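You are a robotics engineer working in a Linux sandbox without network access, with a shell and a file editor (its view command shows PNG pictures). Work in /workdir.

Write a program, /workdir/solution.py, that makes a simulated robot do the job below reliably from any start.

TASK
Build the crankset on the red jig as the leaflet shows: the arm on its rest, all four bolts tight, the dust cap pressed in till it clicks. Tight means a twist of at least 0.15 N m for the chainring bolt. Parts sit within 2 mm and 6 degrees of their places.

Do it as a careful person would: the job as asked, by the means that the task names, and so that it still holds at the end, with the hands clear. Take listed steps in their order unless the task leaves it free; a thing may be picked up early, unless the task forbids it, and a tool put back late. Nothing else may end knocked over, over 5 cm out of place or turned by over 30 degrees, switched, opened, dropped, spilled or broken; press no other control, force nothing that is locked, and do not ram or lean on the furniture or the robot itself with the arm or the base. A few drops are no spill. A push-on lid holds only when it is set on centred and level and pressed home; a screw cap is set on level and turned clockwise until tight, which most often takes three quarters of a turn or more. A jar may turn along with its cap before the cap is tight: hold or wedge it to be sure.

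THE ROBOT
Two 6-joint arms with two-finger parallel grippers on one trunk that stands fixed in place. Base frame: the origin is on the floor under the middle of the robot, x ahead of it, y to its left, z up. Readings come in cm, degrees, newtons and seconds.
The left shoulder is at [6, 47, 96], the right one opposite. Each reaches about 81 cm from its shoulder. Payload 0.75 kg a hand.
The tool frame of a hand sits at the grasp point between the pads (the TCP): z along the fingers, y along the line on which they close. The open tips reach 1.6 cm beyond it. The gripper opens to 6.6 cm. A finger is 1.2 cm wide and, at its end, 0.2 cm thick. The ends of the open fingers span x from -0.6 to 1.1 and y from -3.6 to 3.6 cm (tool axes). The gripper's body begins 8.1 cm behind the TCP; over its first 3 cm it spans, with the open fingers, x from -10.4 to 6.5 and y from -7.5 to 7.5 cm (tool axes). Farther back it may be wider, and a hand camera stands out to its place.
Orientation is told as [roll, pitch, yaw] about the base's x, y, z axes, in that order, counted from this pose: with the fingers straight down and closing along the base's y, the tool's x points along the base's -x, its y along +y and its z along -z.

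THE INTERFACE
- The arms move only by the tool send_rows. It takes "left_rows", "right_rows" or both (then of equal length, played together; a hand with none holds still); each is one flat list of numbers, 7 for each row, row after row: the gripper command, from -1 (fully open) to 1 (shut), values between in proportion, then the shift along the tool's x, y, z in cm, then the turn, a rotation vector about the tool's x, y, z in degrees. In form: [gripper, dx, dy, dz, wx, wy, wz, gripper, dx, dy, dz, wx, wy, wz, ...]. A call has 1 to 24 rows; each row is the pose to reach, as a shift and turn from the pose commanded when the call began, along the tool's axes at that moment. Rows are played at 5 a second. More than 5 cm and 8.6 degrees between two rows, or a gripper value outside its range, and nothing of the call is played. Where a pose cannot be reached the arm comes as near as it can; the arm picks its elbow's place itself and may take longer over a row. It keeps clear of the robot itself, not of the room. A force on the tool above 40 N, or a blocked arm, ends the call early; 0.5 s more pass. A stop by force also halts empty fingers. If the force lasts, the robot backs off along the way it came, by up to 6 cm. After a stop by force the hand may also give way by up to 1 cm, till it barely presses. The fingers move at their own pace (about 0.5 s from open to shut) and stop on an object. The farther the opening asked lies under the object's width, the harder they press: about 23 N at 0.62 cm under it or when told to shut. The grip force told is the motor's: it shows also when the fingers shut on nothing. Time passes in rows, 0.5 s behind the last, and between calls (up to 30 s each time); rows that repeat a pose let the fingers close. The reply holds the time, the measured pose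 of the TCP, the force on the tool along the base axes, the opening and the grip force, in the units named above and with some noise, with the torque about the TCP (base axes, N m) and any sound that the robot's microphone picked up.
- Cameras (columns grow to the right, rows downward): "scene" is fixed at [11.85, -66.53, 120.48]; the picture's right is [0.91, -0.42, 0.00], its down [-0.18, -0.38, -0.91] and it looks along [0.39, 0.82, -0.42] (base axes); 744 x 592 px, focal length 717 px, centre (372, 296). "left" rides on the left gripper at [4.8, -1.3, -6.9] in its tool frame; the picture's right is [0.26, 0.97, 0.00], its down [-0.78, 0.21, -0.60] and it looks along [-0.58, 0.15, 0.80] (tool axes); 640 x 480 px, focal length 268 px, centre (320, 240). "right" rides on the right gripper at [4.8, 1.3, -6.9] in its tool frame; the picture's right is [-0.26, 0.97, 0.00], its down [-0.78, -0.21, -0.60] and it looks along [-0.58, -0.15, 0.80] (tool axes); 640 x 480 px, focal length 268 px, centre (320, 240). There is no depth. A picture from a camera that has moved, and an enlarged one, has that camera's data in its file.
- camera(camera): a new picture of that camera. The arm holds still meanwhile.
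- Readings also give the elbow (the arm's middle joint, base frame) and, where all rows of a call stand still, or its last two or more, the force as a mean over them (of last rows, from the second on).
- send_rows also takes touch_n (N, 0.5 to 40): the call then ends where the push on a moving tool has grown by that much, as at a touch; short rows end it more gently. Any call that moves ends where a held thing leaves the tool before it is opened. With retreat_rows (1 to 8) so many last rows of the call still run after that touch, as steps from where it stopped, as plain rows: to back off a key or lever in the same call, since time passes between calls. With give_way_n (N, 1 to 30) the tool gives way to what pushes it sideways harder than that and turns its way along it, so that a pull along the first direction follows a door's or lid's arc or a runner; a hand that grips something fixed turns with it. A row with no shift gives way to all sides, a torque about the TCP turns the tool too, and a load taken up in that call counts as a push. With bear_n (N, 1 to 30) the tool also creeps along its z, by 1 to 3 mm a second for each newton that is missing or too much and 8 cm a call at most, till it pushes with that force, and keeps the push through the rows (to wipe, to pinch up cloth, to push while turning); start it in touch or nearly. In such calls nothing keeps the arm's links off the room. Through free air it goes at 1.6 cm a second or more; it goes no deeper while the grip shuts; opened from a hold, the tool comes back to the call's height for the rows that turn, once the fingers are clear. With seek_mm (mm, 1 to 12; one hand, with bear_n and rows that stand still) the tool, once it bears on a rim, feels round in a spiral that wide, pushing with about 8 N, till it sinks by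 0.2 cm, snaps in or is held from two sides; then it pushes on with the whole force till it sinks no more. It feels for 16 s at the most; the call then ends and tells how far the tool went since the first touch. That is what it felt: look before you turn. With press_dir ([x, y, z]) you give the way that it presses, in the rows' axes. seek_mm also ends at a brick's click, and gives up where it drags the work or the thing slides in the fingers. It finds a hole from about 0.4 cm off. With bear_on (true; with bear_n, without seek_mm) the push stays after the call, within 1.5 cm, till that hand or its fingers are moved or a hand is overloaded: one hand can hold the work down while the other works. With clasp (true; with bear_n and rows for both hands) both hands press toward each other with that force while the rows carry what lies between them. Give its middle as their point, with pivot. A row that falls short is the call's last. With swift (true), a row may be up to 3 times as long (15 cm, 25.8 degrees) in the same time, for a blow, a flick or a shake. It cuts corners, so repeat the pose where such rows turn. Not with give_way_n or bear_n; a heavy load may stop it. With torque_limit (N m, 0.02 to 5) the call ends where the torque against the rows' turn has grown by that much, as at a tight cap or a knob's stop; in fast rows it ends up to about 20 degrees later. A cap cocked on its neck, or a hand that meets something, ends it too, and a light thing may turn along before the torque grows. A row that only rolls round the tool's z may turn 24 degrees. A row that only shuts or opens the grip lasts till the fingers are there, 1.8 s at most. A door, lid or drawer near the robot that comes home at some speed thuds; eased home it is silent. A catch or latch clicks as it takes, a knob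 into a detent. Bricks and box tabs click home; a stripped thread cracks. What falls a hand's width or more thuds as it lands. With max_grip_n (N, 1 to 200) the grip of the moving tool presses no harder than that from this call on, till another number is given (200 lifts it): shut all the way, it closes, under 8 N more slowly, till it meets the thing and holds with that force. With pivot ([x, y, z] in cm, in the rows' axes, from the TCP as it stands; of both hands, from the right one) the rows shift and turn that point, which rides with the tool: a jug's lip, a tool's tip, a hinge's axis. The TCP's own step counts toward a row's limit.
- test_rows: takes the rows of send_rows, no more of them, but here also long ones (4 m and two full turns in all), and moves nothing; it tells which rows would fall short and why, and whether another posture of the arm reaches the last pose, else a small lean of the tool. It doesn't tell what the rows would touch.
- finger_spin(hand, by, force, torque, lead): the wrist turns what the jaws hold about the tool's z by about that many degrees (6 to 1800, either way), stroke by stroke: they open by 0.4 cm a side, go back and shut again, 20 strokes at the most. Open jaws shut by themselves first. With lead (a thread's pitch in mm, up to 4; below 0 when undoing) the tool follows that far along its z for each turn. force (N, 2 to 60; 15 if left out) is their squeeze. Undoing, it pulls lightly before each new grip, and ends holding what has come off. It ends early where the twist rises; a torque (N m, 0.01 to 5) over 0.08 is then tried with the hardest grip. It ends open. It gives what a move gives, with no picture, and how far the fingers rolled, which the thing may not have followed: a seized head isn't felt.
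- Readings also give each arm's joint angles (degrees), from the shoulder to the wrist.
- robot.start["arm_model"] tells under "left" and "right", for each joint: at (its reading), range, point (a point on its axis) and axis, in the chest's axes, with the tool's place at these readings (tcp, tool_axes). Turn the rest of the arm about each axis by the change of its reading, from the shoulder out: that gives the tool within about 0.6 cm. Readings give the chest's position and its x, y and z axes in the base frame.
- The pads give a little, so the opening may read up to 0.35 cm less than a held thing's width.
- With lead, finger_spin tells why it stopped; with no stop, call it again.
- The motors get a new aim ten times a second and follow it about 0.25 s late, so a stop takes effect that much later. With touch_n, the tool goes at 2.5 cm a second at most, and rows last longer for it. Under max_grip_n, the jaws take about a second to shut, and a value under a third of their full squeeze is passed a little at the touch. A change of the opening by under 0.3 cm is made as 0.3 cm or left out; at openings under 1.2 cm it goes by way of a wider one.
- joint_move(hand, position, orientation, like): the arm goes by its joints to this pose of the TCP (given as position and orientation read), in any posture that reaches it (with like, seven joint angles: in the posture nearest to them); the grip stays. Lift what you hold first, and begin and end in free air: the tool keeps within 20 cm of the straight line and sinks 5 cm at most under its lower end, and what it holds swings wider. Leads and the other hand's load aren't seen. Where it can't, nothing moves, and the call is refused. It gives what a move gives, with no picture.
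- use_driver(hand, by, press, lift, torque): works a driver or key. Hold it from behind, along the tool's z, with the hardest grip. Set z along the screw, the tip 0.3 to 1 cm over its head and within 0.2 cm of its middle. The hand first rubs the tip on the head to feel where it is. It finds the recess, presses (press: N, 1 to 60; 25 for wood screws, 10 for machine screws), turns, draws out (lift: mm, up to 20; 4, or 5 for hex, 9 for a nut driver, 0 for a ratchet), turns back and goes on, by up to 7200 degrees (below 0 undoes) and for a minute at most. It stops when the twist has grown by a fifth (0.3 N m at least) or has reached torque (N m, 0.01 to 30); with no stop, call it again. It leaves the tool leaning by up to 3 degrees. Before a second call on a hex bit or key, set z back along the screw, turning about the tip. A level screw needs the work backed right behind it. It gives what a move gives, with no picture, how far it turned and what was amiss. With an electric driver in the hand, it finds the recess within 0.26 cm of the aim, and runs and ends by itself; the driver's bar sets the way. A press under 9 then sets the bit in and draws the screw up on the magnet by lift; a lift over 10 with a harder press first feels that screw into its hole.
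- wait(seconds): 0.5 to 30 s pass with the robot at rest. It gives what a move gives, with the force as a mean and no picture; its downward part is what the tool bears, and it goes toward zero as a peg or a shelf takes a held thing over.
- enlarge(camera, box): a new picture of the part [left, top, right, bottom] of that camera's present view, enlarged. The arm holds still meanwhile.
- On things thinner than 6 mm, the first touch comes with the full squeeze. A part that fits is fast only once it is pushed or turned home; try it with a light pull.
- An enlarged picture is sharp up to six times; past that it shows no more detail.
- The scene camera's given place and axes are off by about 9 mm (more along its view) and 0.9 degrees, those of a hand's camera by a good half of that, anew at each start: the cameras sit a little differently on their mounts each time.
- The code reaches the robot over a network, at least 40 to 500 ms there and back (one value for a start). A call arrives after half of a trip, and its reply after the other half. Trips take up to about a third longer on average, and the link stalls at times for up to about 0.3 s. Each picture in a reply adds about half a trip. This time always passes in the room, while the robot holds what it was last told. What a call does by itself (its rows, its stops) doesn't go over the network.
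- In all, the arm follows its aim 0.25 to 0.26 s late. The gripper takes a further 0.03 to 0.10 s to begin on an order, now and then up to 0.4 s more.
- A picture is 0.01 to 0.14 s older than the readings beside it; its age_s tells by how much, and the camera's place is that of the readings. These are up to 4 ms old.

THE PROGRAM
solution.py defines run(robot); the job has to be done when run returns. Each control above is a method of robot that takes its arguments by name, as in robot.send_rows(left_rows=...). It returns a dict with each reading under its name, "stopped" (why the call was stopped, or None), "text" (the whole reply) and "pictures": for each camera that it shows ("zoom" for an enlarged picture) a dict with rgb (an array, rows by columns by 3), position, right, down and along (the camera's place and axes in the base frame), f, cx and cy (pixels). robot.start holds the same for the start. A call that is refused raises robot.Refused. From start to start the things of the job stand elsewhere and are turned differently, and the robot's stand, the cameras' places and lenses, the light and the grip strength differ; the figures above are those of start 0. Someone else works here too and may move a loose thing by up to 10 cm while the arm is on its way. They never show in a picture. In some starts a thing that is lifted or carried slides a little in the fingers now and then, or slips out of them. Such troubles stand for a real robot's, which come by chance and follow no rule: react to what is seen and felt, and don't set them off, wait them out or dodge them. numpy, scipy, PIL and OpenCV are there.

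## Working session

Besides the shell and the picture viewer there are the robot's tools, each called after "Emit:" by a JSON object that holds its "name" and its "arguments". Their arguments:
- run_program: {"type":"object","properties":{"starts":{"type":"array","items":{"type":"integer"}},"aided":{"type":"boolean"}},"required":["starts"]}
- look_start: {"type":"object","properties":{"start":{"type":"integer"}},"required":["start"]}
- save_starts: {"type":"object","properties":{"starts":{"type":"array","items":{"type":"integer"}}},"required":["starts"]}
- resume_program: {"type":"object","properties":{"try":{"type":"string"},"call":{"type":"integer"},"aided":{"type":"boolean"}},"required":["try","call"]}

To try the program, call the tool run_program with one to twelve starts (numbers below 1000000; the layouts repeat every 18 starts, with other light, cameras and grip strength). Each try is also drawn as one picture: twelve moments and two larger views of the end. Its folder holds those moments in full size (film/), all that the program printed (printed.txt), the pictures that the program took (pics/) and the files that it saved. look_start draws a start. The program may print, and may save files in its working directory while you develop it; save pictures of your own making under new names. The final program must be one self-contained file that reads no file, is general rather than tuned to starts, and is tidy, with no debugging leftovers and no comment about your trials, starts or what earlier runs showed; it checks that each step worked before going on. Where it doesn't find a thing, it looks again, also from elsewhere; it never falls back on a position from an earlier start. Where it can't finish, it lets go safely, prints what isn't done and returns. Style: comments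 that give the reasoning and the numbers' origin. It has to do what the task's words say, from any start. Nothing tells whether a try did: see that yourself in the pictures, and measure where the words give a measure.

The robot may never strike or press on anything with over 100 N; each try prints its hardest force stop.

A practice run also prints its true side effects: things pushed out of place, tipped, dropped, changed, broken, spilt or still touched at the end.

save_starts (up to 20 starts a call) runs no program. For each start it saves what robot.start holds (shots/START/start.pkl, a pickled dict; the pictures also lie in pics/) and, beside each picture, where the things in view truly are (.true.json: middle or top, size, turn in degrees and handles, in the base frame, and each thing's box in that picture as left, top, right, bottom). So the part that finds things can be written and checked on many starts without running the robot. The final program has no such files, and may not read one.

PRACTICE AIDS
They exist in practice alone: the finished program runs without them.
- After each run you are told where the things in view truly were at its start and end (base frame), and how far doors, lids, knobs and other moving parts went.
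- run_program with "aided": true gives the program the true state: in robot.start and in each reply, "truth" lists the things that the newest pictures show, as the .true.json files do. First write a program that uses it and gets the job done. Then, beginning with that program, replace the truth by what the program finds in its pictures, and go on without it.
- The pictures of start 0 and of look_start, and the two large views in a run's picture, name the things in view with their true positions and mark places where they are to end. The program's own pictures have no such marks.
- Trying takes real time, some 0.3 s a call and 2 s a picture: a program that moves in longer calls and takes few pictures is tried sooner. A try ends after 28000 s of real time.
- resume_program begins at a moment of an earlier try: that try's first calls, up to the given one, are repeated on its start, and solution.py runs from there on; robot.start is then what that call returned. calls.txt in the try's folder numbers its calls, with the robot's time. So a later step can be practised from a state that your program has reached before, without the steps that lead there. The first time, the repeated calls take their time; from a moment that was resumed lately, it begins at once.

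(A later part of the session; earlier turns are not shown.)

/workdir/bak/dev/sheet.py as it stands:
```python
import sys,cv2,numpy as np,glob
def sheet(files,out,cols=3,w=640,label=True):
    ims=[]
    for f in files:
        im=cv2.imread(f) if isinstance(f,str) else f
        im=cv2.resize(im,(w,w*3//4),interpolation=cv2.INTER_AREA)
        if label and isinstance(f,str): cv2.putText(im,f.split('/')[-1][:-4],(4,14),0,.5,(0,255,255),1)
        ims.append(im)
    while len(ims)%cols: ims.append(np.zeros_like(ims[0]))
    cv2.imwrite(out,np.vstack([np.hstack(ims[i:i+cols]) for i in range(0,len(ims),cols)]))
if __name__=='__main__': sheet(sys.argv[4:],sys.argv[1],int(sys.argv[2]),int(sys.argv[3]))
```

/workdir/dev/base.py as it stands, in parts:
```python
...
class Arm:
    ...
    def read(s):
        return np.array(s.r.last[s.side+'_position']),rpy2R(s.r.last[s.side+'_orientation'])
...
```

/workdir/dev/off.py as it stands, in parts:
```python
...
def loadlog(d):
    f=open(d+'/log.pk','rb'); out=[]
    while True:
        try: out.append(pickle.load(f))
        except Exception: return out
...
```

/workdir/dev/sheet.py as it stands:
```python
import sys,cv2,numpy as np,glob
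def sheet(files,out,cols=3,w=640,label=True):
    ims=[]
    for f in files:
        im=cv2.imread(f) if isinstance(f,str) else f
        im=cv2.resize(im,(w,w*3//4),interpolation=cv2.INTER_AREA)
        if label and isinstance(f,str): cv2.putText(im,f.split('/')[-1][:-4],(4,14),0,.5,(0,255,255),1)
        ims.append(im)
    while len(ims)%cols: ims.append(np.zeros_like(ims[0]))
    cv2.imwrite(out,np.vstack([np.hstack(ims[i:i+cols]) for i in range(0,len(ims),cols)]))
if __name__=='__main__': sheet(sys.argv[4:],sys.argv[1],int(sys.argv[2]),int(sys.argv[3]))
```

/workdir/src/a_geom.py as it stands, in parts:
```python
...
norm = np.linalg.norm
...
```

```bash
cd /workdir; cat src/k_job.py
```

```text
# ---------------------------------------------------------------------------------------------
# The job, in the leaflet's order.
# ---------------------------------------------------------------------------------------------

TRIES = 7
TIGHT = 0.15  # N m, as the task asks
THREAD_PITCH = 0.125
THREAD_START = 0.26  # a bolt drops this far into its nut before the thread takes it
THREAD_LENGTH = NUT_TOP - THREAD_START - BOLT_SEAT
CAP_SEAT = CRANK_SEAT + HUB_TOP - PLUG_LENGTH

# Where loose parts may lie, and from where to look for them, in the crank board's frame.
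LOOSE_ZONE = np.array([(-11, -2, 0, 36, 17.5, 0, 0, 0)])
STATIONS = ([("right", x, y) for x, y in ((-10, -10), (10, -10), (-26, -9), (13, 4), (-22, 7))]
            + [("left", x, y) for x, y in ((-26, -10), (-38, -6), (-24, 7))])


class Job(Mechanic):
    def __init__(self, robot):
        super().__init__(robot)
        self.jig = self.hole_angles = None

    def steps(self):
        """(what, whether later steps depend on it, method, arguments)."""
        def four(text, step, vital=True):
            return [(f"{text} {i + 1}", vital, step, i) for i in range(4)]

        bolts = zip(four("bolt", self.fit_bolt), four("running down bolt", self.run_down))
        return ([("finding the jig and the crank board", True, self.get_bearings),
                 ("finding the sleeve nuts and the dust cap", True, self.survey)]
                + four("sleeve nut", self.fit_nut)
                + [("finding the chainrings", True, self.find_rings),
                   ("small chainring", True, self.fit_plate, SMALL_RING, POST_TOP)]
                + four("spacer", self.fit_spacer)
                + [("large chainring", True, self.fit_plate, LARGE_RING, LARGE_RING_SEAT),
                   ("crank", True, self.fit_plate, CRANK, CRANK_SEAT)]
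                + [step for pair in bolts for step in pair]
                + [("taking the hex key", False, self.take_key),
                   ("handing the hex key over", False, self.fetch_key)]
                + four("proving the twist with the hex key on bolt", self.tighten, False)
                + [("handing the hex key back", True, self.key_to_right),
                   ("putting the hex key away", True, self.return_key),
                   ("dust cap", True, self.fit_cap), ("pressing the dust cap in", True, self.press_cap)])

    def of_kind(self, kind):
        return [part for part in self.parts if part.kind.upright is kind]

    def hole(self, i, level):
        """The i-th post, farthest first, at a height over the table; x points outward."""
        return self.jig @ turn(2, self.hole_angles[i]) @ shift(5.2, 0, level)

    def place_jig(self, pose):
        """Enter the jig where it is seen, with all that is on it."""
        pose = flat(*pose[:2, 3], TABLE, yaw_of(pose))
        for part in self.parts:
            if part.fitted:
                part.pose = pose @ inv(self.jig) @ part.pose
        self.jig = pose
        self.furnish("jig", pose, JIG_BLOCKS)

    def find_jig(self):
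        """The jig stands loose, and may have been pushed."""
        arm = self.left
        view = arm.look() if arm.load else self.look_from(arm, apply(self.jig, (4, 0, 3)), 14)
        if self.of_kind(CRANK)[0].fitted:
            found = find(view, crank_shape, raised(self.jig, CRANK_SEAT), (0.7, 0.7, 0.1, 0.2, 0.2, 3),
                         count=1500)
        else:
            found = find_slab(view, redness, jig_shape, PLATE, PLATE_TOP, self.jig, 1.5, 0.1)
        show("jig", view, (crank_shape if self.of_kind(CRANK)[0].fitted else jig_shape, found.pose))  # DEV
        dbg("  jig", found.share, to_steps(inv(self.jig) @ found.pose))  # DEV
        if found.share > 0.3:
            self.place_jig(found.pose)

    def get_bearings(self):
        left, right = self.arms
        for arm in self.arms:
            arm.anchor()
        if self.jig is None:
            self.place_jig(self.learn_arm(left, redness, jig_shape, PLATE, PLATE_TOP, JIG_BLOCKS,
                                          JIG_SIGHTS))
        self.hole_angles = sorted(HOLE_ANGLES, key=lambda a: -norm(apply(self.jig, polar(5.2, a)) - left.base))
        board = self.learn_arm(right, woodness, board_shape, BOARD, BOARD_TOP, BOARD_BLOCKS,
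                               BOARD_SIGHTS)
        self.furnish("board", board, BOARD_BLOCKS)
        # Each arm's own frame may be a cm off; the jig, seen by both, brings them together.
        end = np.array([14.0, 0.0, PLATE_TOP])
        view = self.look_from(right, apply(self.jig, end), 24)
        found = find_slab(view, redness, jig_shape, PLATE, PLATE_TOP, self.jig, 1.2, 0.1)
        gap = (apply(self.jig, end) - apply(found.pose, end)) * (1, 1, 0) * (found.share > 0.25)
        show("cross", view, (jig_shape, found.pose))  # DEV
        dbg("  cross", found.share, apply(self.jig, end) - apply(found.pose, end), yaw_of(self.jig) - yaw_of(found.pose))  # DEV
        right.base, self.board = right.base + gap, shift(*gap) @ board
        self.furnish("board", self.board, BOARD_BLOCKS)
        self.parts = [Part(kind, self.board @ place) for kind, places in
                      ((SPACER, SPACER_PEGS), (BOLT, BOLT_CUPS), (CRANK, [CRANK_STAND]))
                      for place in places]

    def survey(self):
        def missing():
            return [kind for kind, count in ((NUT, 4), (CAP, 1)) if len(self.of_kind(kind)) < count]

        zone = placed(self.board, LOOSE_ZONE)[0]
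        views = [(station, swing) for swing in (0, 45, -45) for station in STATIONS]
        for i, ((side, x, y), swing) in enumerate(views):
            if i >= 3 and not missing():  # the first three also show where the table is bare
                self.parts.sort(key=lambda part: norm(part.pose[:3, 3] - self.left.base))
                return
            try:
                view = self.look_from(getattr(self, side), apply(self.board, (x, y, 0)), 17, swing)
            except Unreachable:
                continue
            show("over", view)  # DEV
            self.map_table(view)
            for part in self.small_parts(view, missing(), zone) if missing() else ():
                if part.kind.upright in missing():
                    self.parts.append(part)
                if not missing():
                    break
        if missing():
            raise Unreachable(f"a {missing()[0].name} is nowhere to be seen")

    def find_rings(self):
        """Their board lies beyond the jig's left end, the small ring first."""
        small = Part(SMALL_RING, self.jig @ shift(-20, -3, RING_STAND))
        self.search(small, 11)
        large = Part(LARGE_RING, shift(*polar(-RING_SPACING, yaw_of(self.jig))) @ small.pose)
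        self.search(large, 9)
        x, y, _ = small.pose[:3, 3] - large.pose[:3, 3]
        middle = (small.pose[:2, 3] + large.pose[:2, 3]) / 2
        self.furnish("rings", flat(*middle, TABLE, np.degrees(np.arctan2(y, x))),
                     RING_BOARD_BLOCKS)
        self.parts += [small, large]

    def fit_part(self, part, goal, entry, landmark, place, **options):
        """Fetch a part, put it in its place, and look that it is there."""
        arm = self.left
        if part.lost:
            self.search(part)
        for _ in range(3):
            if part.kind is not part.kind.upright:
                self.stand_up(part)
        if part.kind is not part.kind.upright:
            raise Mishap(f"the {part.kind.name} still lies on its side")
        self.bring_in_reach(part, goal)
        goal = self.pick(arm, part, goal)
        tapper = self.insert(arm, goal, entry, landmark, place, **options)
        if entry > 0.35:
            depth = tapper.play([tapper.level(d, 1) for d in np.linspace(0.5, entry + 0.1, 3)])[2]
            dbg("  seat", depth, entry)  # DEV
        arm.relax()
        self.let_go(arm)
        part.pose = goal
        found = self.sight(arm, part, 0.4)
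        if found.share < 0.3:  # its neighbours hide some of it
            part.lost = True
            raise Mishap(f"the {part.kind.name} has not stayed in its place")
        if found.share > GOOD_SHARE and norm(found.pose[:3, 3] - goal[:3, 3]) > 0.3 + 0.3 * (part.kind is CAP):
            part.pose = found.pose
            raise Mishap(f"the {part.kind.name} is not seated")
        part.fitted = True

    def fit_nut(self, i):
        post = flat(*self.hole(i, POST_TOP)[:3, 3], yaw_of(self.jig))
        self.fit_part(self.of_kind(NUT)[i], post @ flat(0, 0, -FLANGE, 30), FLANGE, post_shape, post)

    def fit_spacer(self, i):
        self.fit_part(self.of_kind(SPACER)[i], self.hole(i, SPACER_SEAT), NUT_TOP - SPACER_SEAT,
                      lambda eye: barrel_shape(eye, SPACER_SEAT - NUT_SEAT), self.hole(i, NUT_SEAT))

    def fit_plate(self, kind, level):
        """A ring or the crank goes over all four nuts; the crank would hide them from the camera."""
        self.fit_part(self.of_kind(kind)[0], raised(self.jig, level), NUT_TOP - level,
                      stack_shape(level), self.jig, aside=(-2.2 * (kind is CRANK), 0, 0))

    def fit_bolt(self, i):
        """Once in, a bolt must not be lifted, as its nut would come along; so it feels its depth."""
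        ledge = self.hole(i, 0)[:3, :3] @ (0.75, 0, SPIDER_TOP - NUT_TOP)
        self.fit_part(self.of_kind(BOLT)[i], self.hole(i, NUT_TOP - THREAD_START), THREAD_START,
                      lobe_shape, self.hole(i, NUT_SEAT), ledge=ledge)

    def fit_cap(self):
        self.left.heard_click = False
        self.fit_part(self.of_kind(CAP)[0], raised(self.jig, CAP_SEAT + 0.3), 0.3, hub_shape,
                      raised(self.jig, CRANK_SEAT))

    def best_stroke(self, part, poses):
        """The lean, and the headings from which and to which the fingers turn a bolt.

        The pads square the head's six flats, so strokes of 100 and 50 degrees give 120 and 60.
        """
        cost, options = self.grasp_costs(self.left, part, poses, gap=1.0).max(0), []
        for span, slowness in ((100, 0), (50, 1.5)):
            worst = np.max([np.roll(cost, -k, 0) for k in range(span // HEADING_STEP + 1)], 0)
            i, j = np.unravel_index(np.argmin(worst), worst.shape)
            options.append((worst[i, j] + slowness, LEANS[j], HEADINGS[i] + span, HEADINGS[i]))
        if not np.isfinite(min(options)[0]):
            raise Unreachable("the fingers have no room to turn a bolt")
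        return min(options)[1:]

    def run_down(self, i):
        """Turn a bolt with the fingers till it is seated, and as tight as they get it."""
        arm, part, seat = self.left, self.of_kind(BOLT)[i], self.hole(i, BOLT_SEAT)
        lean, first, last = self.best_stroke(part, np.array([raised(seat, THREAD_LENGTH), seat]))
        span, opening = first - last, BOLT.width + 1.0
        dbg("  strokes", lean, span)  # DEV

        def hand(heading, height):
            # The fingers' ends go to the head's very foot, since they creep up as they turn.
            return raised(seat, height) @ grasp_at(SHANK_LENGTH * UP, heading, lean)

        def head():
            """The bolt's pose, seen from above."""
            arm.travel(self.room(), raised(hand(first - span / 2, 0), 3.8), opening=opening)
            view = arm.zoom(ball(apply(seat, 1.7 * UP), 1.7))
            found = max((find(view, head_shape, raised(seat, z), (0.12, 0.12, 0.15, 0.1, 0.1, 0.01))
                         for z in (0.1, 0.45, 0.8)), key=lambda f: f.share)
            show("head", view, (head_shape, found.pose))  # DEV
            dbg("  head", found.share, to_steps(inv(seat) @ found.pose))  # DEV
            if found.share < GOOD_SHARE:
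                raise Mishap("a bolt's head is not to be seen")
            return found.pose

        def strokes(heights):
            """A gentle grip (some 9 N) slips on a seated head without shoving the jig."""
            rows, forth = [], np.linspace(first, last, span // 25 + 1)
            for height, lower in zip(heights, [*heights[1:], 0]):
                rows += ([(h, height, 0.9) for h in forth] + [(last, height, opening)]
                         + [(h, lower, opening) for h in forth[-2::-1]])
            aims, _ = arm.commands([hand(h, height) for h, height, _ in rows])
            arm.send(aims, [row[2] for row in rows], swift=True)

        def seated():
            """The corners of a head that no longer follows pry the fingers apart."""
            widths = []
            for aim in arm.commands([hand(h, 0) for h in np.arange(first, last - 5, -17)[:5]])[0]:
                arm.send([aim], [0.0])
                widths.append(arm.width)
            dbg("  widths", np.array(widths), TRUTH(seat[:3, 3]))  # DEV
            arm.grip(opening)
            return np.max(widths - np.minimum.accumulate(widths)) > 0.04

        before = head()
        height = np.clip(before[2, 3] - seat[2, 3] - 0.1, 0, THREAD_LENGTH)
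        seat = flat(*before[:2, 3], seat[2, 3], yaw_of(seat))
        arm.go(raised(hand(first, height), 2.5), hand(first, height), pace=2.5)
        strokes(np.arange(height, 0, -THREAD_PITCH * 1.2 * span / 360))
        for _ in range(8):
            if seated():
                break
            arm.go(hand(first, 0), free=False)
            strokes([0] * (200 // span))
        else:
            raise Mishap("a bolt does not come to its seat")
        arm.go(raised(arm.tool, 2), free=False)
        part.pose = head()
        if part.pose[2, 3] - seat[2, 3] > 0.3:
            raise Mishap("a bolt has not gone all the way down")
        if norm(part.pose[:2, 3] - self.hole(i, 0)[:2, 3]) > 0.25:
            self.find_jig()
            part.pose = self.hole(i, part.pose[2, 3] - TABLE)

    def fetch_key(self):
        self.key_to_left([self.hole(i, BOLT_SEAT + BOLT_LENGTH)[:3, 3] for i in range(4)])

    def tighten(self, i):
        if not self.left.load:
            raise Unreachable("the hex key is not at hand")
        self.seat_key(self.of_kind(BOLT)[i])
        twist = self.twist_key()
        if twist < TIGHT + 0.07:
            raise Mishap(f"a bolt has taken only {twist:.2f} N m")

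    def press_cap(self):
        """Shut fingers press on the cap's middle, harder each time, till it clicks."""
        arm, part = self.left, self.of_kind(CAP)[0]
        grasp, _ = self.plan(arm, part, part.pose)
        arm.travel(self.room(), raised(part.pose @ grasp, 3.5), opening=CAP.width + GAP)
        found = self.sight(arm, part, 0.5)
        target = raised(found.pose @ grasp, CAP_HEIGHT - 0.68 + 0.1)
        arm.go(raised(target, 1.5), opening=0.0)
        for force in (8, 14, 20, 26):
            if arm.heard_click:
                break
            arm.go(raised(target, 0.6), target, pace=1.0, free=False)
            arm.settle(target, (0.15, 0.2))
            arm.bear_down(force)
            dbg("  pressed", force, arm.miss(target, TIP), arm.reply["text"][-150:] if arm.heard_click else "")  # DEV
        arm.go(raised(target, 3.0), free=False)
        arm.grip(CAP.width + GAP)
        self.sight(arm, part, 0.5)  # DEV
        if not arm.heard_click:
            raise Mishap("the dust cap has not clicked")

    def recover(self):
        """After a mishap: get the hands clear, and put down whatever they still hold."""
        for arm in self.arms:
            part = arm.load
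            if part and not self.holds(arm, part.kind):
                x, y, _ = place_of(arm.tool @ arm.held)
                part.pose, part.lost, arm.load = flat(x, y, part.pose[2, 3]), True, None
            if arm.load and part.kind is KEY:
                continue  # it has to go back into its holder
            if not arm.load:
                arm.grip(min(6.6, max(arm.opening, arm.width + 0.8, 2.0)))
            if arm.tool[2, 3] < TABLE + 20:
                arm.go(raised(arm.tool, 3.0), pace=1.5, free=False)
            arm.anchor()
            if arm.load and part.kind.small:
                spots, cost = self.spots(part, [arm])
                goals = spots[:, None] @ np.array([turn(2, a) for a in range(0, 360, 30)])
                cost = cost[:, None] + arm.strain(goals @ inv(arm.held))
                self.set_down(arm, goals[np.unravel_index(np.argmin(cost), cost.shape)])
            elif arm.load:
                self.set_down(arm, part.pose)

    def persist(self, step, *arguments):
        for attempt in range(TRIES):
            try:
                if attempt:
                    at_jig = self.parts and norm((self.left.tool - self.jig)[:2, 3]) < 11
                    self.recover()
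                    if at_jig:
                        self.find_jig()
                return step(*arguments)
            except Mishap as mishap:
                if isinstance(mishap, Unreachable) or attempt == TRIES - 1:
                    raise
                print(f"Trying again: {mishap}.")
                dbg("MISHAP", mishap)  # DEV

    def withdraw(self):
        """Empty hands, away from the work."""
        for action in (self.recover, lambda: self.park(self.left), lambda: self.park(self.right)):
            try:
                self.persist(action)
            except Mishap as mishap:
                print(f"While withdrawing: {mishap}.")
```

```bash
cd /workdir; cat dev/main.py dev/log.py dev/mk.sh; cat dev/plan18.py; sed -n 1,80p dev/off.py; ls runs; diff <(sed -n '/def run_down/,/def fit_cap/p' bak/src_021/j_job.py | head -5) /dev/null | head
```

```text
import traceback
KINDS=[f for k in(NUT,SPACER,BOLT,CAP,SMALL_RING,LARGE_RING,CRANK,KEY) for f in k.forms]
class Pk(pickle.Pickler):
    def persistent_id(s,o):
        if isinstance(o,Kind): return ('k',KINDS.index(o))
        if isinstance(o,Log): return ('r',0)
        if isinstance(o,dict) and 'left_position' in o: return ('y',0)
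        for c in (Job,Arm,Part):
            if o is c: return ('c',c.__name__)
class Un(pickle.Unpickler):
    def persistent_load(s,p): return KINDS[p[1]] if p[0]=='k' else ROBOT if p[0]=='r' else ROBOT.start if p[0]=='y' else globals()[p[1]]
def run(robot):
    robot=Log(robot); first=0
    try:
        job=Job(robot)
        if RESUME: job,first=Un(open(RESUME,'rb')).load()
        steps=job.steps(); i=first
        try:
            for i in ORDER(job,steps,first):
                Pk(open('ck%02d_%d.pkl'%(i,robot.n),'wb')).dump((job,i)); dbg('==',i,steps[i][0]); robot.save()
                try: job.persist(*steps[i][2:])
                except Mishap as e:
                    if steps[i][1]: raise
                    print('SKIP',steps[i][0],e); dbg('SKIP',e)
            print('DONE')
        except Mishap as e: print('GIVE UP at',steps[i][0],e); dbg('GIVE UP',e)
        job.withdraw(); dbg('END')
    except Exception: print(traceback.format_exc()[-900:])
    finally: robot.save()
def ORDER(job,steps,first): return range(first,len(steps))
RESUME=None
import pickle, time
np.set_printoptions(precision=2,suppress=True,linewidth=170)
def light(r):
    r=dict(r); r['pictures']={c:{**p,'rgb':cv2.imencode('.jpg',np.ascontiguousarray(p['rgb']),[cv2.IMWRITE_JPEG_QUALITY,97,cv2.IMWRITE_JPEG_SAMPLING_FACTOR,0x111111])[1]} for c,p in r.get('pictures',{}).items()}; return r
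class Log:
    def __init__(s,robot):
        s.r=robot; s.f=open('log.pk','wb'); pickle.dump(('start',{},light(robot.start)),s.f); s.start=robot.start; s.Refused=robot.Refused; s.last=robot.start; s.notes=[]; s.truth=robot.start.get('truth'); s.n=0
        global ROBOT; ROBOT=s
    def __getattr__(s,n):
        f=getattr(s.r,n)
        def g(**k):
            r=f(**k); pickle.dump((n,k,light(r)),s.f); s.f.flush(); s.n+=1
            if 'left_position' in r: s.last=r
            if r.get('truth'): s.truth=r['truth']
            return r
        return g
    def things(s,name): return [t for t in s.truth or () if t['name']==name]
    def nearest(s,name,p): return min(s.things(name),key=lambda t:norm(np.array(t['centre'])-p),default=None)
    def save(s):
        pickle.dump(s.notes,open('notes.pkl','wb'))
_D=open('dbg.txt','w')
def dbg(*a): print('[%d %.0f %.0fm]'%(ROBOT.n,ROBOT.last['time'],(time.time()-T0)/60),*[round(float(x),3) if isinstance(x,(float,np.floating)) else x for x in a],file=_D,flush=True)
def TRUTH(p):
    return [(t['yaw'],t['tilt'],t['foot_top_z'][0]) for t in (ROBOT.nearest(n,p) for n in('chainring bolt','sleeve nut','t-handle hex key')) if t and norm((np.array(t['centre'])-p)[:2])<2]
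T0=time.time()
def canvas(v,gamma=.7):
    return (255*(np.ascontiguousarray(v.rgb[...,::-1])/255.)**gamma).astype('u1')
def show(name,v,*items):
    im=canvas(v)
    for (shape,pose),col in zip(items,((0,255,255),(255,255,0),(255,0,255),(0,255,0),(0,0,255))*3):
        e=v.edges_of(shape,pose)
        for a in v.pixels(apply(pose,e[:,:3])): cv2.circle(im,(int(a[0]*16),int(a[1]*16)),18,col,-1,cv2.LINE_AA,4)
    cv2.imwrite('v%04d_%s.jpg'%(ROBOT.n,name),im)
    ROBOT.notes.append(('show',name,ROBOT.n,v.arm.side,v.arm.offsets,v.arm.mount,v.arm.gains,[p for s,p in items],v.arm.base))
#!/bin/bash
cd /workdir; cat src/[a-y]_*.py dev/log.py "$@" > solution.py; python3 -m py_compile solution.py
"""dry run of the planner on all layouts"""
exec(open('/workdir/dev/off.py').read())
class Fake:
    Refused=Exception; notes=[]
def world(k):
    T,B=layout(k); r=Fake(); r.start=pickle.load(open(f'/workdir/shots/{k}/start.pkl','rb')); H=Job(r)
    JY={}
    H.board=B; H.jig=J=flat(*JIGS[k],74,JY.get(k,yaw_of(B)))
    for kk in (k+18,):
        if kk in S20: _,_,H.jig,H.board=overview(kk); J,B=H.jig,H.board
    H.furnish(J,JIG_BLOCKS); H.furnish(B,BOARD_BLOCKS)
    H.parts=[Part(kind,B@place) for kind,places in((SPACER,SPACER_PEGS),(BOLT,BOLT_CUPS),(CRANK,[CRANK_STAND])) for place in places]
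    seen=[]
    for kk in (k,k+18):
        for f in glob.glob(f'/workdir/shots/{kk}/pics/*.true.json'):
            for t in json.load(open(f))['things']:
                if any(t['name']==s['name'] and norm(np.array(t['centre'])-s['centre'])<1 for s in seen): continue
                seen.append(t)
    for t in seen:
        x,y,z=t['centre']; lv=74+1.7*(z>75.6)
        if t['name']=='sleeve nut': H.parts.append(Part(NUT.forms[t['tilt']>45],flat(x,y,lv,t['yaw'])))
        if t['name']=='dust cap': H.parts.append(Part(CAP,flat(x,y,lv)))
        if 'chainring'==t['name'][6:]: H.parts.append(Part(SMALL_RING if t['name'][0]=='s' else LARGE_RING,flat(x,y,76.9,t['yaw'])))
    s,l=H.of_kind(SMALL_RING)[0],H.of_kind(LARGE_RING)[0]; d=s.pose[:3,3]-l.pose[:3,3]
    H.furnish(flat(*(s.pose+l.pose)[:2,3]/2,74,np.degrees(np.arctan2(d[1],d[0]))),RING_BOARD_BLOCKS)
    g=apply(inv(B),TABLE_GRID.reshape(-1,3)); ok=(g[:,1]>-15)&(g[:,1]<15)&(g[:,0]<28)&(g[:,0]>-50)
    for b in H.slabs[1:]: ok&=~within(b,TABLE_GRID)
    H.bare=ok.reshape(H.bare.shape).astype('u1'); H.parts.sort(key=lambda p:norm(p.pose[:3,3]-H.left.base))
    return H
def dry(k):
    H=world(k); out=[]
    def best(arm,part,goal):
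        t=transfers(part.kind,*(H.grasp_costs(arm,part,p) for p in(part.pose,goal))); i=np.unravel_index(np.argmin(t),t.shape); return '%s%.0f/%d'%(arm.side[0],t[i],LEANS[i[2]])
    def move(arm,part,goal): out.append(best(arm,part,goal)+'>'); part.pose=goal
    H.move=move
    def fit_part(part,goal,*a):
        for _ in range(3):
            if part.kind is not part.kind.upright: out.append('U'); H.stand_up(part)
        H.bring_in_reach(part,goal); out.append(best(H.left,part,goal)+' '); part.pose=H.plan(H.left,part,goal)[1]
    H.fit_part=fit_part
    def tighten(i):
        p=H.of_kind(BOLT)[i]; s=H.hole(i,BOLT_SEAT); l,a,b=H.longest_stroke(p,np.array([raised(s,.74),s])); out.append('[%d/%d] '%(a-b,l)); p.pose=s
    for n,f,*a in H.steps()[2:-1]:
        if 'finding' in n: continue
        if n[-1] not in '234' and 'tight' not in n: out.append('\n     '*(n[:4] in('bolt',))+n[:2].upper()+':')
        try: (tighten if 'tight' in n else f)(*a)
        except (Mishap,IndexError) as e: out.append('XXX ')
    print('%2d'%k,''.join(out),flush=True)
if __name__=='__main__':
    for k in map(int,sys.argv[1:]): t=time.time(); dry(k)
"""offline harness: loads the modules of src/ and logged pictures"""
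import pickle,glob,sys,time,os
for _f in sorted(glob.glob('/workdir/src/[a-y]_*.py')): exec(compile(open(_f).read(),_f,'exec'))
np.set_printoptions(precision=2,suppress=True,linewidth=170)
sys.path.insert(0,'/workdir/dev')
from sheet import sheet
OArm=Model
def loadrun(d):
    arms={s:OArm(s) for s in('left','right')}; V=[]
    for i,(n,k,r) in enumerate(pickle.load(open(d+'/log.pkl','rb'))):
        if 'left_position' in r:
            for s in arms: arms[s].width=r[s+'_width']
        for c,p in r['pictures'].items():
            c2=k.get('camera',c)
            if c2=='scene': continue
            v=View(arms[c2],p); v.zoom=c=='zoom'; v.truth=r.get('truth'); v.call=i; V.append(v)
    return arms,V
def canvas(v,k=1,gamma=1.):
    im=np.ascontiguousarray(v.rgb[...,::-1])
    if gamma!=1: im=(255*(im/255.)**gamma).astype('u1')
    return cv2.resize(im,None,fx=k,fy=k,interpolation=cv2.INTER_CUBIC) if k!=1 else im.copy()
def dots(im,u,k=1,col=(0,255,255),r=12):
    for a in u:
        if np.abs(a).max()<3000: cv2.circle(im,(int(((a[0]+.5)*k-.5)*16),int(((a[1]+.5)*k-.5)*16)),r,col,-1,cv2.LINE_AA,4)
    return im
def draw(v,shape,pose,k=1,im=None,col=(0,255,255),gamma=1.,txt=None):
    if im is None: im=canvas(v,k,gamma)
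    e=v.edges_of(shape,pose); dots(im,v.pixels(apply(pose,e[:,:3])),k,col,16)
    if txt: cv2.putText(im,txt,(5,25),0,.8,(255,255,0),2)
    return im
def top(v,pose,x0,x1,y0,y1,z,s,grid=1):
    X,Y=np.meshgrid(np.arange(x0,x1,1/s),np.arange(y1,y0,-1/s))
    im=sample(canvas(v,1,.7),v.pixels(apply(pose,np.stack([X,Y,0*X+z],-1))),cv2.BORDER_CONSTANT)
    if grid:
        for x in np.arange(np.ceil(x0),x1,grid):
            for y in np.arange(np.ceil(y0),y1,grid): cv2.circle(im,(int(round((x-x0)*s)),int(round((y1-y)*s))),2 if x==0 or y==0 else 1,(255,255,0),-1)
    return im
def fitdims(items,make,dims,keys,rounds=(5,4,3,2,2,2,2),verbose=True):
    """items: [views, pose, spread]; joint GN over poses and dims (make(dims)->shape with fixed point count apart from hiding)"""
    for reach in rounds:
        H=np.eye(len(keys))/.3**2; G=np.zeros(len(keys)); K=[]
        for it in items:
            views,pose,spread=it[:3]
            if len(it)<4: it.append(pose)
            rows=[]
            for v in views:
                eye=apply(inv(pose),v.camera[:3,3]); E=make(dims,eye,False); vis=make(dims,eye,True)
                ok=np.isin(E.view([('',float)]*6)[:,0],vis.view([('',float)]*6)[:,0])&v.shows(apply(pose,E[:,:3]))
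                m=inv(v.camera)@pose; u,n=v.trace(m,E); q,o=v.nearest_edges(u,n,reach); ok&=o
                f=lambda m,E:((v.project(apply(m,E[ok,:3]))-q[ok])*n[ok]).sum(1)
                r=f(m,E); w=1/np.sqrt(max(.5,reach/4)**2+r**2)*min(1,(60/max(1,len(r)))**.5)
                Jp=[(f(m@from_steps(np.eye(6)[i]*1e-3),E)-r)/1e-3 for i in range(6)]; Js=[]
                for k in keys:
                    E2=make({**dims,k:dims[k]+1e-4},eye,False); Js.append((f(m,E2)-r)/1e-4 if len(E2)==len(E) else 0*r)
                rows.append(np.c_[np.array(Jp).T,np.array(Js).T,r]*w[:,None])
            rows.append(np.c_[np.diag(1/np.array(spread)),np.zeros((6,len(keys))),to_steps(inv(it[3])@pose)/spread])
            B=np.vstack(rows); k=np.linalg.lstsq(B[:,:6],B[:,6:],rcond=None)[0]; Z=B[:,6:]-B[:,:6]@k
            H+=Z[:,:-1].T@Z[:,:-1]; G+=Z[:,:-1].T@Z[:,-1]; K.append(k)
        d=-np.linalg.solve(H,G)
        for k,x in zip(keys,d): dims[k]+=x
        for it,k in zip(items,K): it[1]=it[1]@from_steps(-k@np.r_[d,1])
    if verbose: print({k:'%.3f(%.3f)'%(dims[k],s) for k,s in zip(keys,np.sqrt(np.diag(inv(H))))})
    return dims
def survey(k):
    arms,V=loadrun(f'/workdir/runs/004_start{k}'); C=pickle.load(open('/workdir/dev/cal4.pkl','rb')); P={}
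    for s,a in arms.items(): o,a.mount,a.gains,P[s]=C[k,s]; a.set_offsets(o)
    return arms,V,P['left'],P['right']
def truth(v,name): return [t for t in v.truth if t['name']==name]
COL=dict(k=(0,0,0),r=(0,0,255),g=(0,160,0),b=(255,0,0),m=(255,0,255),c=(200,200,0),y=(0,180,220))
def plot(series,xl,yl,w=260,h=240,step=None,title='',line=False):
    im=np.full((h,w,3),255,'u1'); f=lambda x,y:(int((x-xl[0])/(xl[1]-xl[0])*w),int((yl[1]-y)/(yl[1]-yl[0])*h))
    step=step or (yl[1]-yl[0])/8
    for y in np.arange(np.ceil(yl[0]/step)*step,yl[1],step):
        cv2.line(im,f(xl[0],y),f(xl[1],y),(120,)*3 if abs(y)<1e-9 else (220,)*3); cv2.putText(im,'%g'%round(y,3),f(xl[0],y),0,.33,(0,0,0))
    cv2.line(im,f(0,yl[0]),f(0,yl[1]),(120,)*3); cv2.rectangle(im,(0,0),(w-1,h-1),(0,0,0)); cv2.putText(im,title,(40,12),0,.4,(0,0,0))
    for X,Y,c in series:
        P=[f(x,np.clip(y,*yl)) for x,y in zip(X,Y)]
        for p in P: cv2.circle(im,p,2,COL[c],-1)
        if line: cv2.polylines(im,[np.array(P)],False,COL[c])
    return im
002_start0
003_start0
004_start0
004_start13
004_start5
004_start7
006_start0
006_start7
006_start8
007_start1
007_start10
007_start7
008_start10
009_start10
010_start1
010_start10
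010_start7
011_start12
011_start6
012_start12
012_start5
013_start1
013_start13
013_start5
014_start1
015_start1
016_start1
016_start14
017_start14
018_start14
019_start0
019_start1
019_start14
020_start20
020_start21
020_start22
020_start24
020_start26
020_start27
020_start28
020_start29
020_start30
020_start33
020_start34
020_start35
021_start1
021_start13
021_start24
021_start29
022_start1
022_start13
023_start1
023_start13
023_start5
023_start7
024_start1
024_start13
024_start29
024_start5
025_start29
026_start29
027_start29
```

```bash
cd /workdir; sed -n '/def fit_bolt/,/def press_cap/p' bak/src_021/j_job.py; cat /tmp/q.py
```

```text
    def fit_bolt(self, i):
        self.fit_part(self.of_kind(BOLT)[i], self.hole(i, NUT_TOP - THREAD_START), THREAD_START,
                      lobe_shape, self.hole(i, NUT_SEAT))

    def fit_cap(self):
        self.left.heard_click = False
        self.fit_part(self.of_kind(CAP)[0], raised(self.jig, CAP_SEAT + 0.3), 0.3, hub_shape,
                      raised(self.jig, CRANK_SEAT))

    def longest_stroke(self, part, poses):
        """The lean, and the headings from which and to which the fingers can turn a bolt."""
        cost, best = self.grasp_costs(self.left, part, poses, gap=1.0).max(0), (np.inf,)
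        for span in range(30, 190, HEADING_STEP):
            worst = np.max([np.roll(cost, -k, 0) for k in range(span // HEADING_STEP + 1)], 0)
            i, j = np.unravel_index(np.argmin(worst), worst.shape)
            best = min(best, (worst[i, j] + 500 / span, LEANS[j], HEADINGS[i] + span, HEADINGS[i]))
        if not np.isfinite(best[0]):
            raise Unreachable("the fingers have no room to turn a bolt")
        return best[1:]

    def tighten(self, i):
        """Run a bolt down with the fingers till they slip on it, then prove the twist."""
        arm, part, seat = self.left, self.of_kind(BOLT)[i], self.hole(i, BOLT_SEAT)
        part.pose = raised(seat, part.pose[2, 3] - seat[2, 3])
        lean, first, last = self.longest_stroke(part, np.array([part.pose, seat]))
        span, opening = first - last, BOLT.width + 1.0
        dbg("  strokes", lean, span)  # DEV

        def hand(heading, height):
            # The fingers' ends go to the head's very foot, since they creep up as they turn.
            return raised(seat, height) @ grasp_at((SHANK_LENGTH - 0.05) * UP, heading, lean)

        def head():
            """The bolt's pose, seen from above."""
            arm.travel(self.room(), raised(hand(first - span / 2, part.pose[2, 3] - seat[2, 3]), 3.2),
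                       opening=opening)
            view = arm.zoom(ball(apply(part.pose, 1.3 * UP), 1.7))
            found = max((find(view, head_shape, raised(seat, z), (0.08, 0.08, 0.15, 0.1, 0.1, 0.01))
                         for z in (0, 0.4, 0.8)), key=lambda f: f.share)
            show("head", view, (head_shape, found.pose))  # DEV
            dbg("  head", found.share, to_steps(inv(seat) @ found.pose))  # DEV
            return found.pose

        def strokes(heights, **options):
            rows, forth = [], np.linspace(first, last, span // 24 + 2)
            for height in heights:
                rows += ([(h, height, 0.0) for h in (first, *forth[1:], last)]
                         + [(h, height, opening) for h in (last, *forth[-2::-1], first)])
            aims, _ = arm.commands([hand(h, height) for h, height, _ in rows])
            arm.send(aims, [row[2] for row in rows], swift=True, **options)

        found = head()
        height = np.clip(found[2, 3] - seat[2, 3], 0, part.pose[2, 3] - seat[2, 3])
        seat = flat(*found[:2, 3], seat[2, 3], yaw_of(seat))
        arm.go(raised(hand(first, height), 2.5), hand(first, height), pace=2.5)
        # The bolt follows nearly all of a stroke; two more turns are to spare.
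        step = THREAD_PITCH * span / 360
        strokes(np.arange(height, -2 * THREAD_PITCH, -step).clip(0))
        part.pose, proved = seat, False
        try:
            strokes([0] * (2 + 120 // span), torque_limit=TIGHT)
        except Mishap as stop:
            dbg("  stop", stop, arm.reply["left_ft_torque"], arm.reply["left_grip_force"])  # DEV
            proved = "torque" in str(stop)
        arm.grip(opening)
        arm.go(raised(arm.tool, 3), free=False)
        arm.anchor()
        found = head()
        if found[2, 3] - seat[2, 3] > 0.25:
            part.pose = found
            raise Mishap("a bolt has not gone all the way down")
        if not proved:
            self.doubts.append(f"bolt {i + 1} is down, but its twist could not be proved")

    def press_cap(self):
exec(open('/workdir/dev/off.py').read())
def show_run(d,a,b,p):
    L=loadlog('/workdir/runs/'+d); last=None; t0=0
    for i,(n,k,r) in enumerate(L):
        if not a<=i<=b: continue
        t=min([t for t in r.get('truth') or () if t['name']=='chainring bolt'],key=lambda t:norm(np.array(t['centre'])[:2]-(p if p is not None else np.array(r['left_position'][:2]))),default=None)
        if n=='send_rows' and 'left_rows' in k and t:
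            R=np.reshape(k['left_rows'],(-1,7))
            print(i,len(R),'dt %.1f'%(r['time']-t0),'d',None if last is None else (last-t['yaw']+60)%360-60,t['tilt'],t['foot_top_z'][0],'w',r['left_width'],'q6',r['left_joint angles'][6],'z',r['left_position'][2],'rows',R[:7,6].round().astype(int),R[:7,0].round(1) if i==a+1 else '')
        if t: last=t['yaw']
        t0=r.get('time',t0)
show_run('027_start29',79,108,None)
print(); show_run('021_start13',425,436,None)
```

```bash
cd /workdir; sed -i 's/        if not a<=i<=b: continue/        if not a<=i<=b or "left_position" not in r: continue/' /tmp/q.py; python3 /tmp/q.py 2>&1 | cut -c1-190 | head -60; grep -n "strokes\|head\|stop\|== " runs/021_start13/dbg.txt | sed -n '/bolt 1/,$p' | cut -c1-150 | head -50
```

```text
80 8 dt 999.4 d None 0 79.4 w 2.31 q6 64.9 z 81.99 rows [ -5 -10 -15 -20 -25 -25 -25] [0.3 0.3 0.3 0.3 0.3 0.3 0.3]
81 24 dt 7.0 d 102.0 0 79.3 w 2.31 q6 64.3 z 82.02 rows [ 0 25 50 50 25  0  0] 
82 24 dt 7.4 d 86.0 0 79.3 w 2.3 q6 64.5 z 81.89 rows [ 0 25 50 50 25  0  0] 
83 24 dt 6.3 d 89.0 0 79.3 w 2.33 q6 64.4 z 81.87 rows [ 0 25 50 50 25  0  0] 
84 24 dt 7.6 d 98.0 0 79.3 w 2.3 q6 64.6 z 81.75 rows [ 0 25 50 50 25  0  0] 
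85 24 dt 7.5 d 121.0 0 79.2 w 2.3 q6 64.6 z 81.72 rows [ 0 25 50 50 25  0  0] 
86 24 dt 7.7 d 97.0 0 79.2 w 2.3 q6 64.6 z 81.6 rows [ 0 25 50 50 25  0  0] 
87 24 dt 6.6 d 81.0 0 79.1 w 2.31 q6 64.7 z 81.57 rows [ 0 25 50 50 25  0  0] 
88 24 dt 7.2 d 86.0 0 79.1 w 2.31 q6 64.7 z 81.43 rows [ 0 25 50 50 25  0  0] 
89 18 dt 5.7 d 100.0 0 79.1 w 2.3 q6 64.8 z 81.37 rows [ 0 25 50 50 25  0  0] 
90 1 dt 1.6 d 0.0 2 79.1 w 1.17 q6 64.8 z 81.42 rows [0] 
91 3 dt 1.3 d 17.0 2 79.1 w 1.17 q6 47.8 z 81.41 rows [ 6 11 17] 
92 3 dt 1.4 d 17.0 2 79.1 w 1.17 q6 30.0 z 81.4 rows [ 6 11 17] 
93 3 dt 1.3 d 17.0 2 79.1 w 1.17 q6 12.0 z 81.4 rows [ 6 11 17] 
94 1 dt 1.6 d 0.0 0 79.1 w 2.28 q6 12.0 z 81.4 rows [0] 
95 7 dt 2.2 d 0.0 0 79.1 w 2.28 q6 64.7 z 81.41 rows [ -8 -15 -22 -29 -36 -44 -51] 
96 24 dt 6.7 d 103.0 0 79.0 w 2.3 q6 64.4 z 81.48 rows [ 0 25 50 50 25  0  0] 
97 1 dt 1.0 d -1.0 2 79.0 w 1.21 q6 64.7 z 81.43 rows [0] 
98 3 dt 1.3 d 17.0 1 79.0 w 1.21 q6 47.4 z 81.4 rows [ 6 11 17] 
99 3 dt 1.4 d 16.0 1 79.0 w 1.21 q6 29.8 z 81.39 rows [ 6 11 17] 
100 3 dt 1.3 d 17.0 1 79.0 w 1.21 q6 12.1 z 81.4 rows [ 6 11 17] 
101 1 dt 1.6 d 0.0 0 79.0 w 2.3 q6 12.0 z 81.41 rows [0] 
102 7 dt 2.2 d 0.0 0 79.0 w 2.3 q6 64.6 z 81.43 rows [ -7 -15 -22 -29 -36 -44 -51] 
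103 24 dt 6.6 d 81.0 0 79.0 w 2.3 q6 64.5 z 81.36 rows [ 0 25 50 50 25  0  0] 
104 1 dt 1.4 d 1.0 2 79.0 w 1.22 q6 64.9 z 81.36 rows [0] 
105 3 dt 1.4 d 17.0 2 79.0 w 1.22 q6 47.5 z 81.35 rows [ 6 12 17] 
106 3 dt 1.4 d 17.0 2 79.0 w 1.22 q6 29.9 z 81.37 rows [ 6 11 17] 
107 3 dt 1.3 d 17.0 2 79.0 w 1.22 q6 12.0 z 81.37 rows [ 6 11 17] 
108 1 dt 1.6 d 0.0 0 79.0 w 2.31 q6 11.9 z 81.37 rows [0] 

222:[324 526] == 14 bolt 1
231:[337 543] == 15 tightening bolt 1
232:[337 543]   strokes 0 70
233:[339 544]   head 0.857 [ 0.04 -0.09  0.91 -0.02 -0.01 -0.  ]
234:[359 655]   stop the left arm stopped: stopped in row 4 (left hand): the torque grew by the amount asked; the commanded pose is now the measured o
235:[364 660]   head 0.898 [-0.03  0.06  0.13  0.01 -0.05 -0.  ]
236:[364 660] == 16 bolt 2
245:[377 678] == 17 tightening bolt 2
246:[377 678]   strokes 0 180
247:[379 679]   head 0.969 [-0.03 -0.05  0.91 -0.02  0.02 -0.  ]
248:[401 778]   head 0.939 [ 0.03  0.05  0.16 -0.03 -0.01  0.  ]
249:[401 778] == 18 bolt 3
267:[424 808] == 19 tightening bolt 3
268:[424 808]   strokes 20 80
269:[426 810]   head 0.867 [ 0.01 -0.08  0.86  0.04  0.05 -0.  ]
270:[452 938]   head 0.796 [0.01 0.05 0.11 0.03 0.02 0.  ]
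271:[452 938] == 20 bolt 4
281:[466 956] == 21 tightening bolt 4
282:[466 956]   strokes 0 180
283:[468 958]   head 0.98 [0.   0.07 0.92 0.05 0.01 0.  ]
284:[490 1057]   head 0.98 [ 0.03 -0.07  0.13  0.01  0.03 -0.  ]
285:[490 1057] == 22 dust cap
294:[502 1071] == 23 pressing the dust cap in
```

```bash
cd /workdir; cat > /tmp/q2.py <<'E'
exec(open('/workdir/dev/off.py').read())
import itertools
for d in sorted(glob.glob('/workdir/runs/01[5-9]*')+glob.glob('/workdir/runs/02[1-7]*')):
    if not os.path.exists(d+'/log.pk'): continue
    out=[]
    try: L=loadlog(d)
    except Exception as e: print(d,e); continue
    for i,(n,k,r) in enumerate(L):
        if 'torque_limit' in k:
            R=np.reshape(k.get('left_rows',k.get('right_rows')),(-1,7))
            t=min([t for t in r.get('truth') or () if t['name']=='chainring bolt'],key=lambda t:norm(np.array(t['centre'])[:2]-np.array(r['left_position'][:2])),default=None)
            out.append('%d:%.2f%s n%d %s z%s'%(i,k['torque_limit'],'S' if k.get('swift') else '',len(R),'STOP'+str(r['stopped'])[15:18] if r['stopped'] else '-',t and t['foot_top_z'][0]))
    if out: print(os.path.basename(d),len(out),' | '.join(out[:22]))
E
python3 /tmp/q2.py; grep -n "def loadlog" -A12 dev/off.py
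```

```text
017_start14 15 6:0.05 n13 STOP3 ( z78.6 | 11:0.10 n13 - z78.6 | 16:0.15 n13 - z78.6 | 21:0.20 n13 - z78.6 | 26:0.30 n13 - z78.6 | 31:0.45 n13 - z78.6 | 36:1.00 n13 - z78.6 | 41:0.10 n13 - z78.6 | 46:0.10 n13 - z78.6 | 49:0.10S n9 - z78.6 | 52:0.15S n13 - z78.6 | 55:0.15S n13 - z78.6 | 58:0.20S n13 - z78.6 | 61:0.20S n13 - z78.6 | 64:0.25S n13 - z78.6
018_start14 14 6:0.10 n13 STOP3 ( z78.6 | 13:0.15 n13 STOP3 ( z78.6 | 20:0.20 n13 - z78.6 | 25:0.30 n13 - z78.6 | 30:0.45 n13 - z78.6 | 35:1.00 n13 STOP13  z73.7 | 42:0.10 n13 - z73.7 | 47:0.10 n13 - z73.7 | 50:0.10S n9 - z73.7 | 53:0.15S n13 - z73.7 | 56:0.15S n13 - z73.7 | 59:0.20S n13 - z73.7 | 62:0.20S n13 - z73.7 | 65:0.25S n13 - z73.7
019_start1 4 173:0.15S n13 - z78.6 | 175:0.20S n16 - z78.6 | 177:0.25S n16 - z78.8 | 179:0.30S n16 - z75.1
021_start1 3 424:0.15S n24 STOP10  zNone | 491:0.15S n24 - zNone | 492:0.15S n16 - zNone
021_start13 7 359:0.15S n24 STOP4 ( zNone | 395:0.15S n24 - zNone | 396:0.15S n16 - zNone | 446:0.15S n24 - zNone | 447:0.15S n12 - zNone | 484:0.15S n24 - zNone | 485:0.15S n16 - zNone
021_start29 8 389:0.15S n24 - zNone | 390:0.15S n6 - zNone | 428:0.15S n24 - zNone | 429:0.15S n16 - zNone | 472:0.15S n24 - zNone | 473:0.15S n12 - zNone | 524:0.15S n24 - zNone | 525:0.15S n16 - zNone
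025_start29 50 24:0.15S n4 - z79.3 | 25:0.15S n7 - z79.3 | 116:0.15S n7 - z79.3 | 117:0.15S n7 - z79.3 | 124:0.15S n7 - z79.3 | 125:0.15S n7 - z79.3 | 138:0.15S n7 - z79.3 | 139:0.15S n7 - z79.3 | 145:0.15S n7 - z79.3 | 146:0.15S n7 - z79.3 | 152:0.15S n7 - z79.3 | 153:0.15S n7 - z79.3 | 159:0.15S n7 - z79.3 | 160:0.15S n7 STOP5 ( z79.3 | 190:0.15S n7 - z79.4 | 191:0.15S n7 - z79.4 | 198:0.15S n7 - z79.4 | 199:0.15S n7 - z79.4 | 206:0.15S n7 - z79.4 | 207:0.15S n7 - z79.4 | 213:0.15S n7 - z79.4 | 214:0.15S n7 - z79.4
81:def loadlog(d):
82-    f=open(d+'/log.pk','rb'); out=[]
83-    while True:
84-        try: out.append(pickle.load(f))
85-        except Exception: return out
86-class Run:
87-    """pictures of a run by call number, with the arms' calibration as noted by show()"""
88-    def __init__(s,d):
89-        d=d if d.startswith('/') else '/workdir/runs/'+d
90-        s.log=loadlog(d); s.notes=pickle.load(open(d+'/notes.pkl','rb')); s.shows=[n for n in s.notes if n[0]=='show']; s.arms={k:Model(k) for k in('left','right')}
91-        for n in s.shows: a=s.arms[n[3]]; a.set_offsets(n[4]); a.mount,a.gains=n[5],n[6]; a.base=n[8] if len(n)>8 else a.base
92-        s.pics=[i for i,(n,k,r) in enumerate(s.log) if r['pictures']]
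93-    def view(s,i,side=None):
```

```bash
cd /workdir; cat runs/027_start29/dbg.txt | cut -c1-170 | awk 'NR<=200' | grep -v "tap \|twist " | head -70; cat dev/e20.py
```

```text
[2 776 0m]   passed [-0.15  0.36 -0.12 -0.29 -0.23 -0.19] 1.7
[5 784 0m] == run_down 2
[5 784 0m]   strokes 20 50
[7 787 0m]   head 0.918 [ 0.04 -0.04  0.82  0.03  0.06  0.  ]
[21 860 12m]   widths [1.17 1.17 1.17 1.16] [(-118.0, 2, 79.1), (-92.0, 2, 78.0)]
[28 877 15m]   widths [1.21 1.21 1.19 1.19] [(72.0, 1, 79.0), (-91.0, 1, 78.0)]
[35 893 18m]   widths [1.21 1.21 1.21 1.19] [(-48.0, 1, 79.0), (-92.0, 1, 78.0)]
[42 910 22m]   widths [1.21 1.21 1.21 1.21] [(155.0, 0, 79.0), (-92.0, 0, 78.0)]
[49 927 25m]   widths [1.19 1.19 1.19 1.17] [(9.0, 2, 78.9), (-91.0, 2, 78.0)]
[56 944 29m]   widths [1.96 1.16 1.16 1.16] [(-123.0, 1, 78.9), (-92.0, 1, 78.0)]
[63 960 33m]   widths [1.21 1.21 1.21 1.21] [(137.0, 2, 78.8), (-91.0, 2, 78.0)]
[71 978 37m]   widths [1.17 1.17 1.17 1.17] [(-20.0, 0, 78.8), (-91.0, 0, 78.0)]
[74 989 40m] MISHAP a bolt does not come to its seat
[77 994 40m] == run_down 0
[77 994 40m]   strokes 5 50
[79 996 40m]   head 0.888 [-0.   -0.07  0.85  0.03 -0.05 -0.  ]
[93 1068 51m]   widths [1.17 1.17 1.17 1.17] [(135.0, 2, 79.1), (-32.0, 2, 78.0)]
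[100 1084 53m]   widths [1.21 1.21 1.21 1.21] [(-17.0, 1, 79.0), (-32.0, 1, 78.0)]
[107 1099 55m]   widths [1.22 1.22 1.22 1.22] [(-150.0, 2, 79.0), (-32.0, 1, 78.0)]
[114 1116 58m]   widths [1.17 1.17 1.17 1.17] [(52.0, 1, 78.9), (-32.0, 1, 78.0)]
[121 1132 61m]   widths [1.17 1.17 1.17 1.17] [(-104.0, 1, 78.9), (-32.0, 1, 78.0)]
[128 1149 64m]   widths [1.17 1.17 1.17 1.17] [(75.0, 0, 78.8), (-32.0, 0, 78.0)]
[135 1165 66m]   widths [1.21 1.21 1.21 1.21] [(-91.0, 1, 78.7), (-31.0, 1, 78.0)]
[142 1181 69m]   widths [1.16 1.16 1.16 1.16] [(118.0, 0, 78.7), (-33.0, 0, 78.0)]
[145 1192 70m] MISHAP a bolt does not come to its seat
[148 1196 70m] == fetch_key
[151 1205 70m]   key 0.815 [-0.12  0.31 -0.63 -0.4   1.85  1.15]
[153 1207 71m]   key 0.854 [ 0.07 -0.02  0.07 -0.01  0.04  0.22]
[155 1211 71m]   passed [-0.23  0.09 -0.29 -0.29 -0.29 -0.16] 1.68
[158 1216 71m] == tighten 2
[160 1220 71m]   load 0.681 [ 0.17 -0.    0.04 -0.1  -0.86 -0.32]
[161 1220 71m] MISHAP a bolt's head is not to be seen
[163 1223 71m] == tighten 0
[165 1226 71m]   load 0.637 [ 0.04  0.    0.08 -0.54 -0.23 -0.53]
[165 1226 71m]   load 0.626 [ 0.04  0.    0.1  -0.6  -0.27 -0.49]
[166 1226 71m]   head 0.525 0.567 [-0.25  0.06 -0.17] phase 32.499
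[166 1226 71m]   tip 0.957 [-0.   -0.   -0.    0.13  0.12  0.  ]
[168 1228 71m]   head 0.581 0.47 [ 0.09  0.   -0.13] phase 32.181
[168 1228 71m]   tip 0.957 [-0.   -0.   -0.   -0.02 -0.    0.  ]
[173 1237 72m]   felt 0.444 tilt 0.793
[195 1265 75m]    out [(-34.0, 0, 78.6), (34.0, 3, 82.2)]
[195 1265 75m] MISHAP a bolt has taken only 0.14 N m
[197 1267 75m] == key_to_right
[199 1270 75m]   load 0.593 [ 0.07 -0.02  0.11  0.12  0.32  0.79]
[199 1270 75m]   load 0.674 [ 0.03  0.04  0.43 -0.1   0.65  0.06]
[202 1276 75m]   passed [-0.36 -0.01 -0.14 -0.07 -0.3  -0.09] 1.68
[205 1280 75m]   key 0.851 [ 0.04 -0.04 -0.12 -0.09 -0.16 -0.46]
[205 1280 75m] == return_key
[213 1300 76m] == park <<run_path>.Arm object at 0x7fa16f3e5450>
RESUME='/workdir/runs/024_start29/ck20_423.pkl'
def run(robot):
    robot=Log(robot)
    try:
        H,first=Un(open(RESUME,'rb')).load(); L,R=H.arms
        H.hole_angles=sorted(HOLE_ANGLES,key=lambda a:-norm(apply(H.jig,polar(5.2,a))-L.base)); H.furniture={}; H.furnish('jig',H.jig,JIG_BLOCKS); H.furnish('board',H.board,BOARD_BLOCKS)
        for p in H.parts: p.fitted=p.kind is not CAP
        H.parts=[p for p in H.parts if p.kind is not BOLT]+[min(H.of_kind(BOLT),key=lambda p:norm(p.pose[:3,3]-H.hole(i,5)[:3,3])) for i in range(4)]
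        H.pass_key(L,R,L.tool@L.held,RIGHT_ON_KEY); R.go(raised(H.board@KEY_STAND@inv(R.held),10))
        H.use=lambda arm:None
        def do(f,*a):
            dbg('==',f.__name__,*a); robot.save()
            try: f(*a)
            except Mishap as e: dbg('MISHAP',e); H.recover()
        do(H.run_down,2); do(H.run_down,0); do(H.fetch_key); do(H.tighten,2); do(H.tighten,0)
        if L.load:
            do(H.key_to_right)
        do(H.return_key); do(H.park,R)
    except Mishap as e: dbg('MISHAP',e)
    except Exception: print(traceback.format_exc()[-900:])
    finally: robot.save()
```

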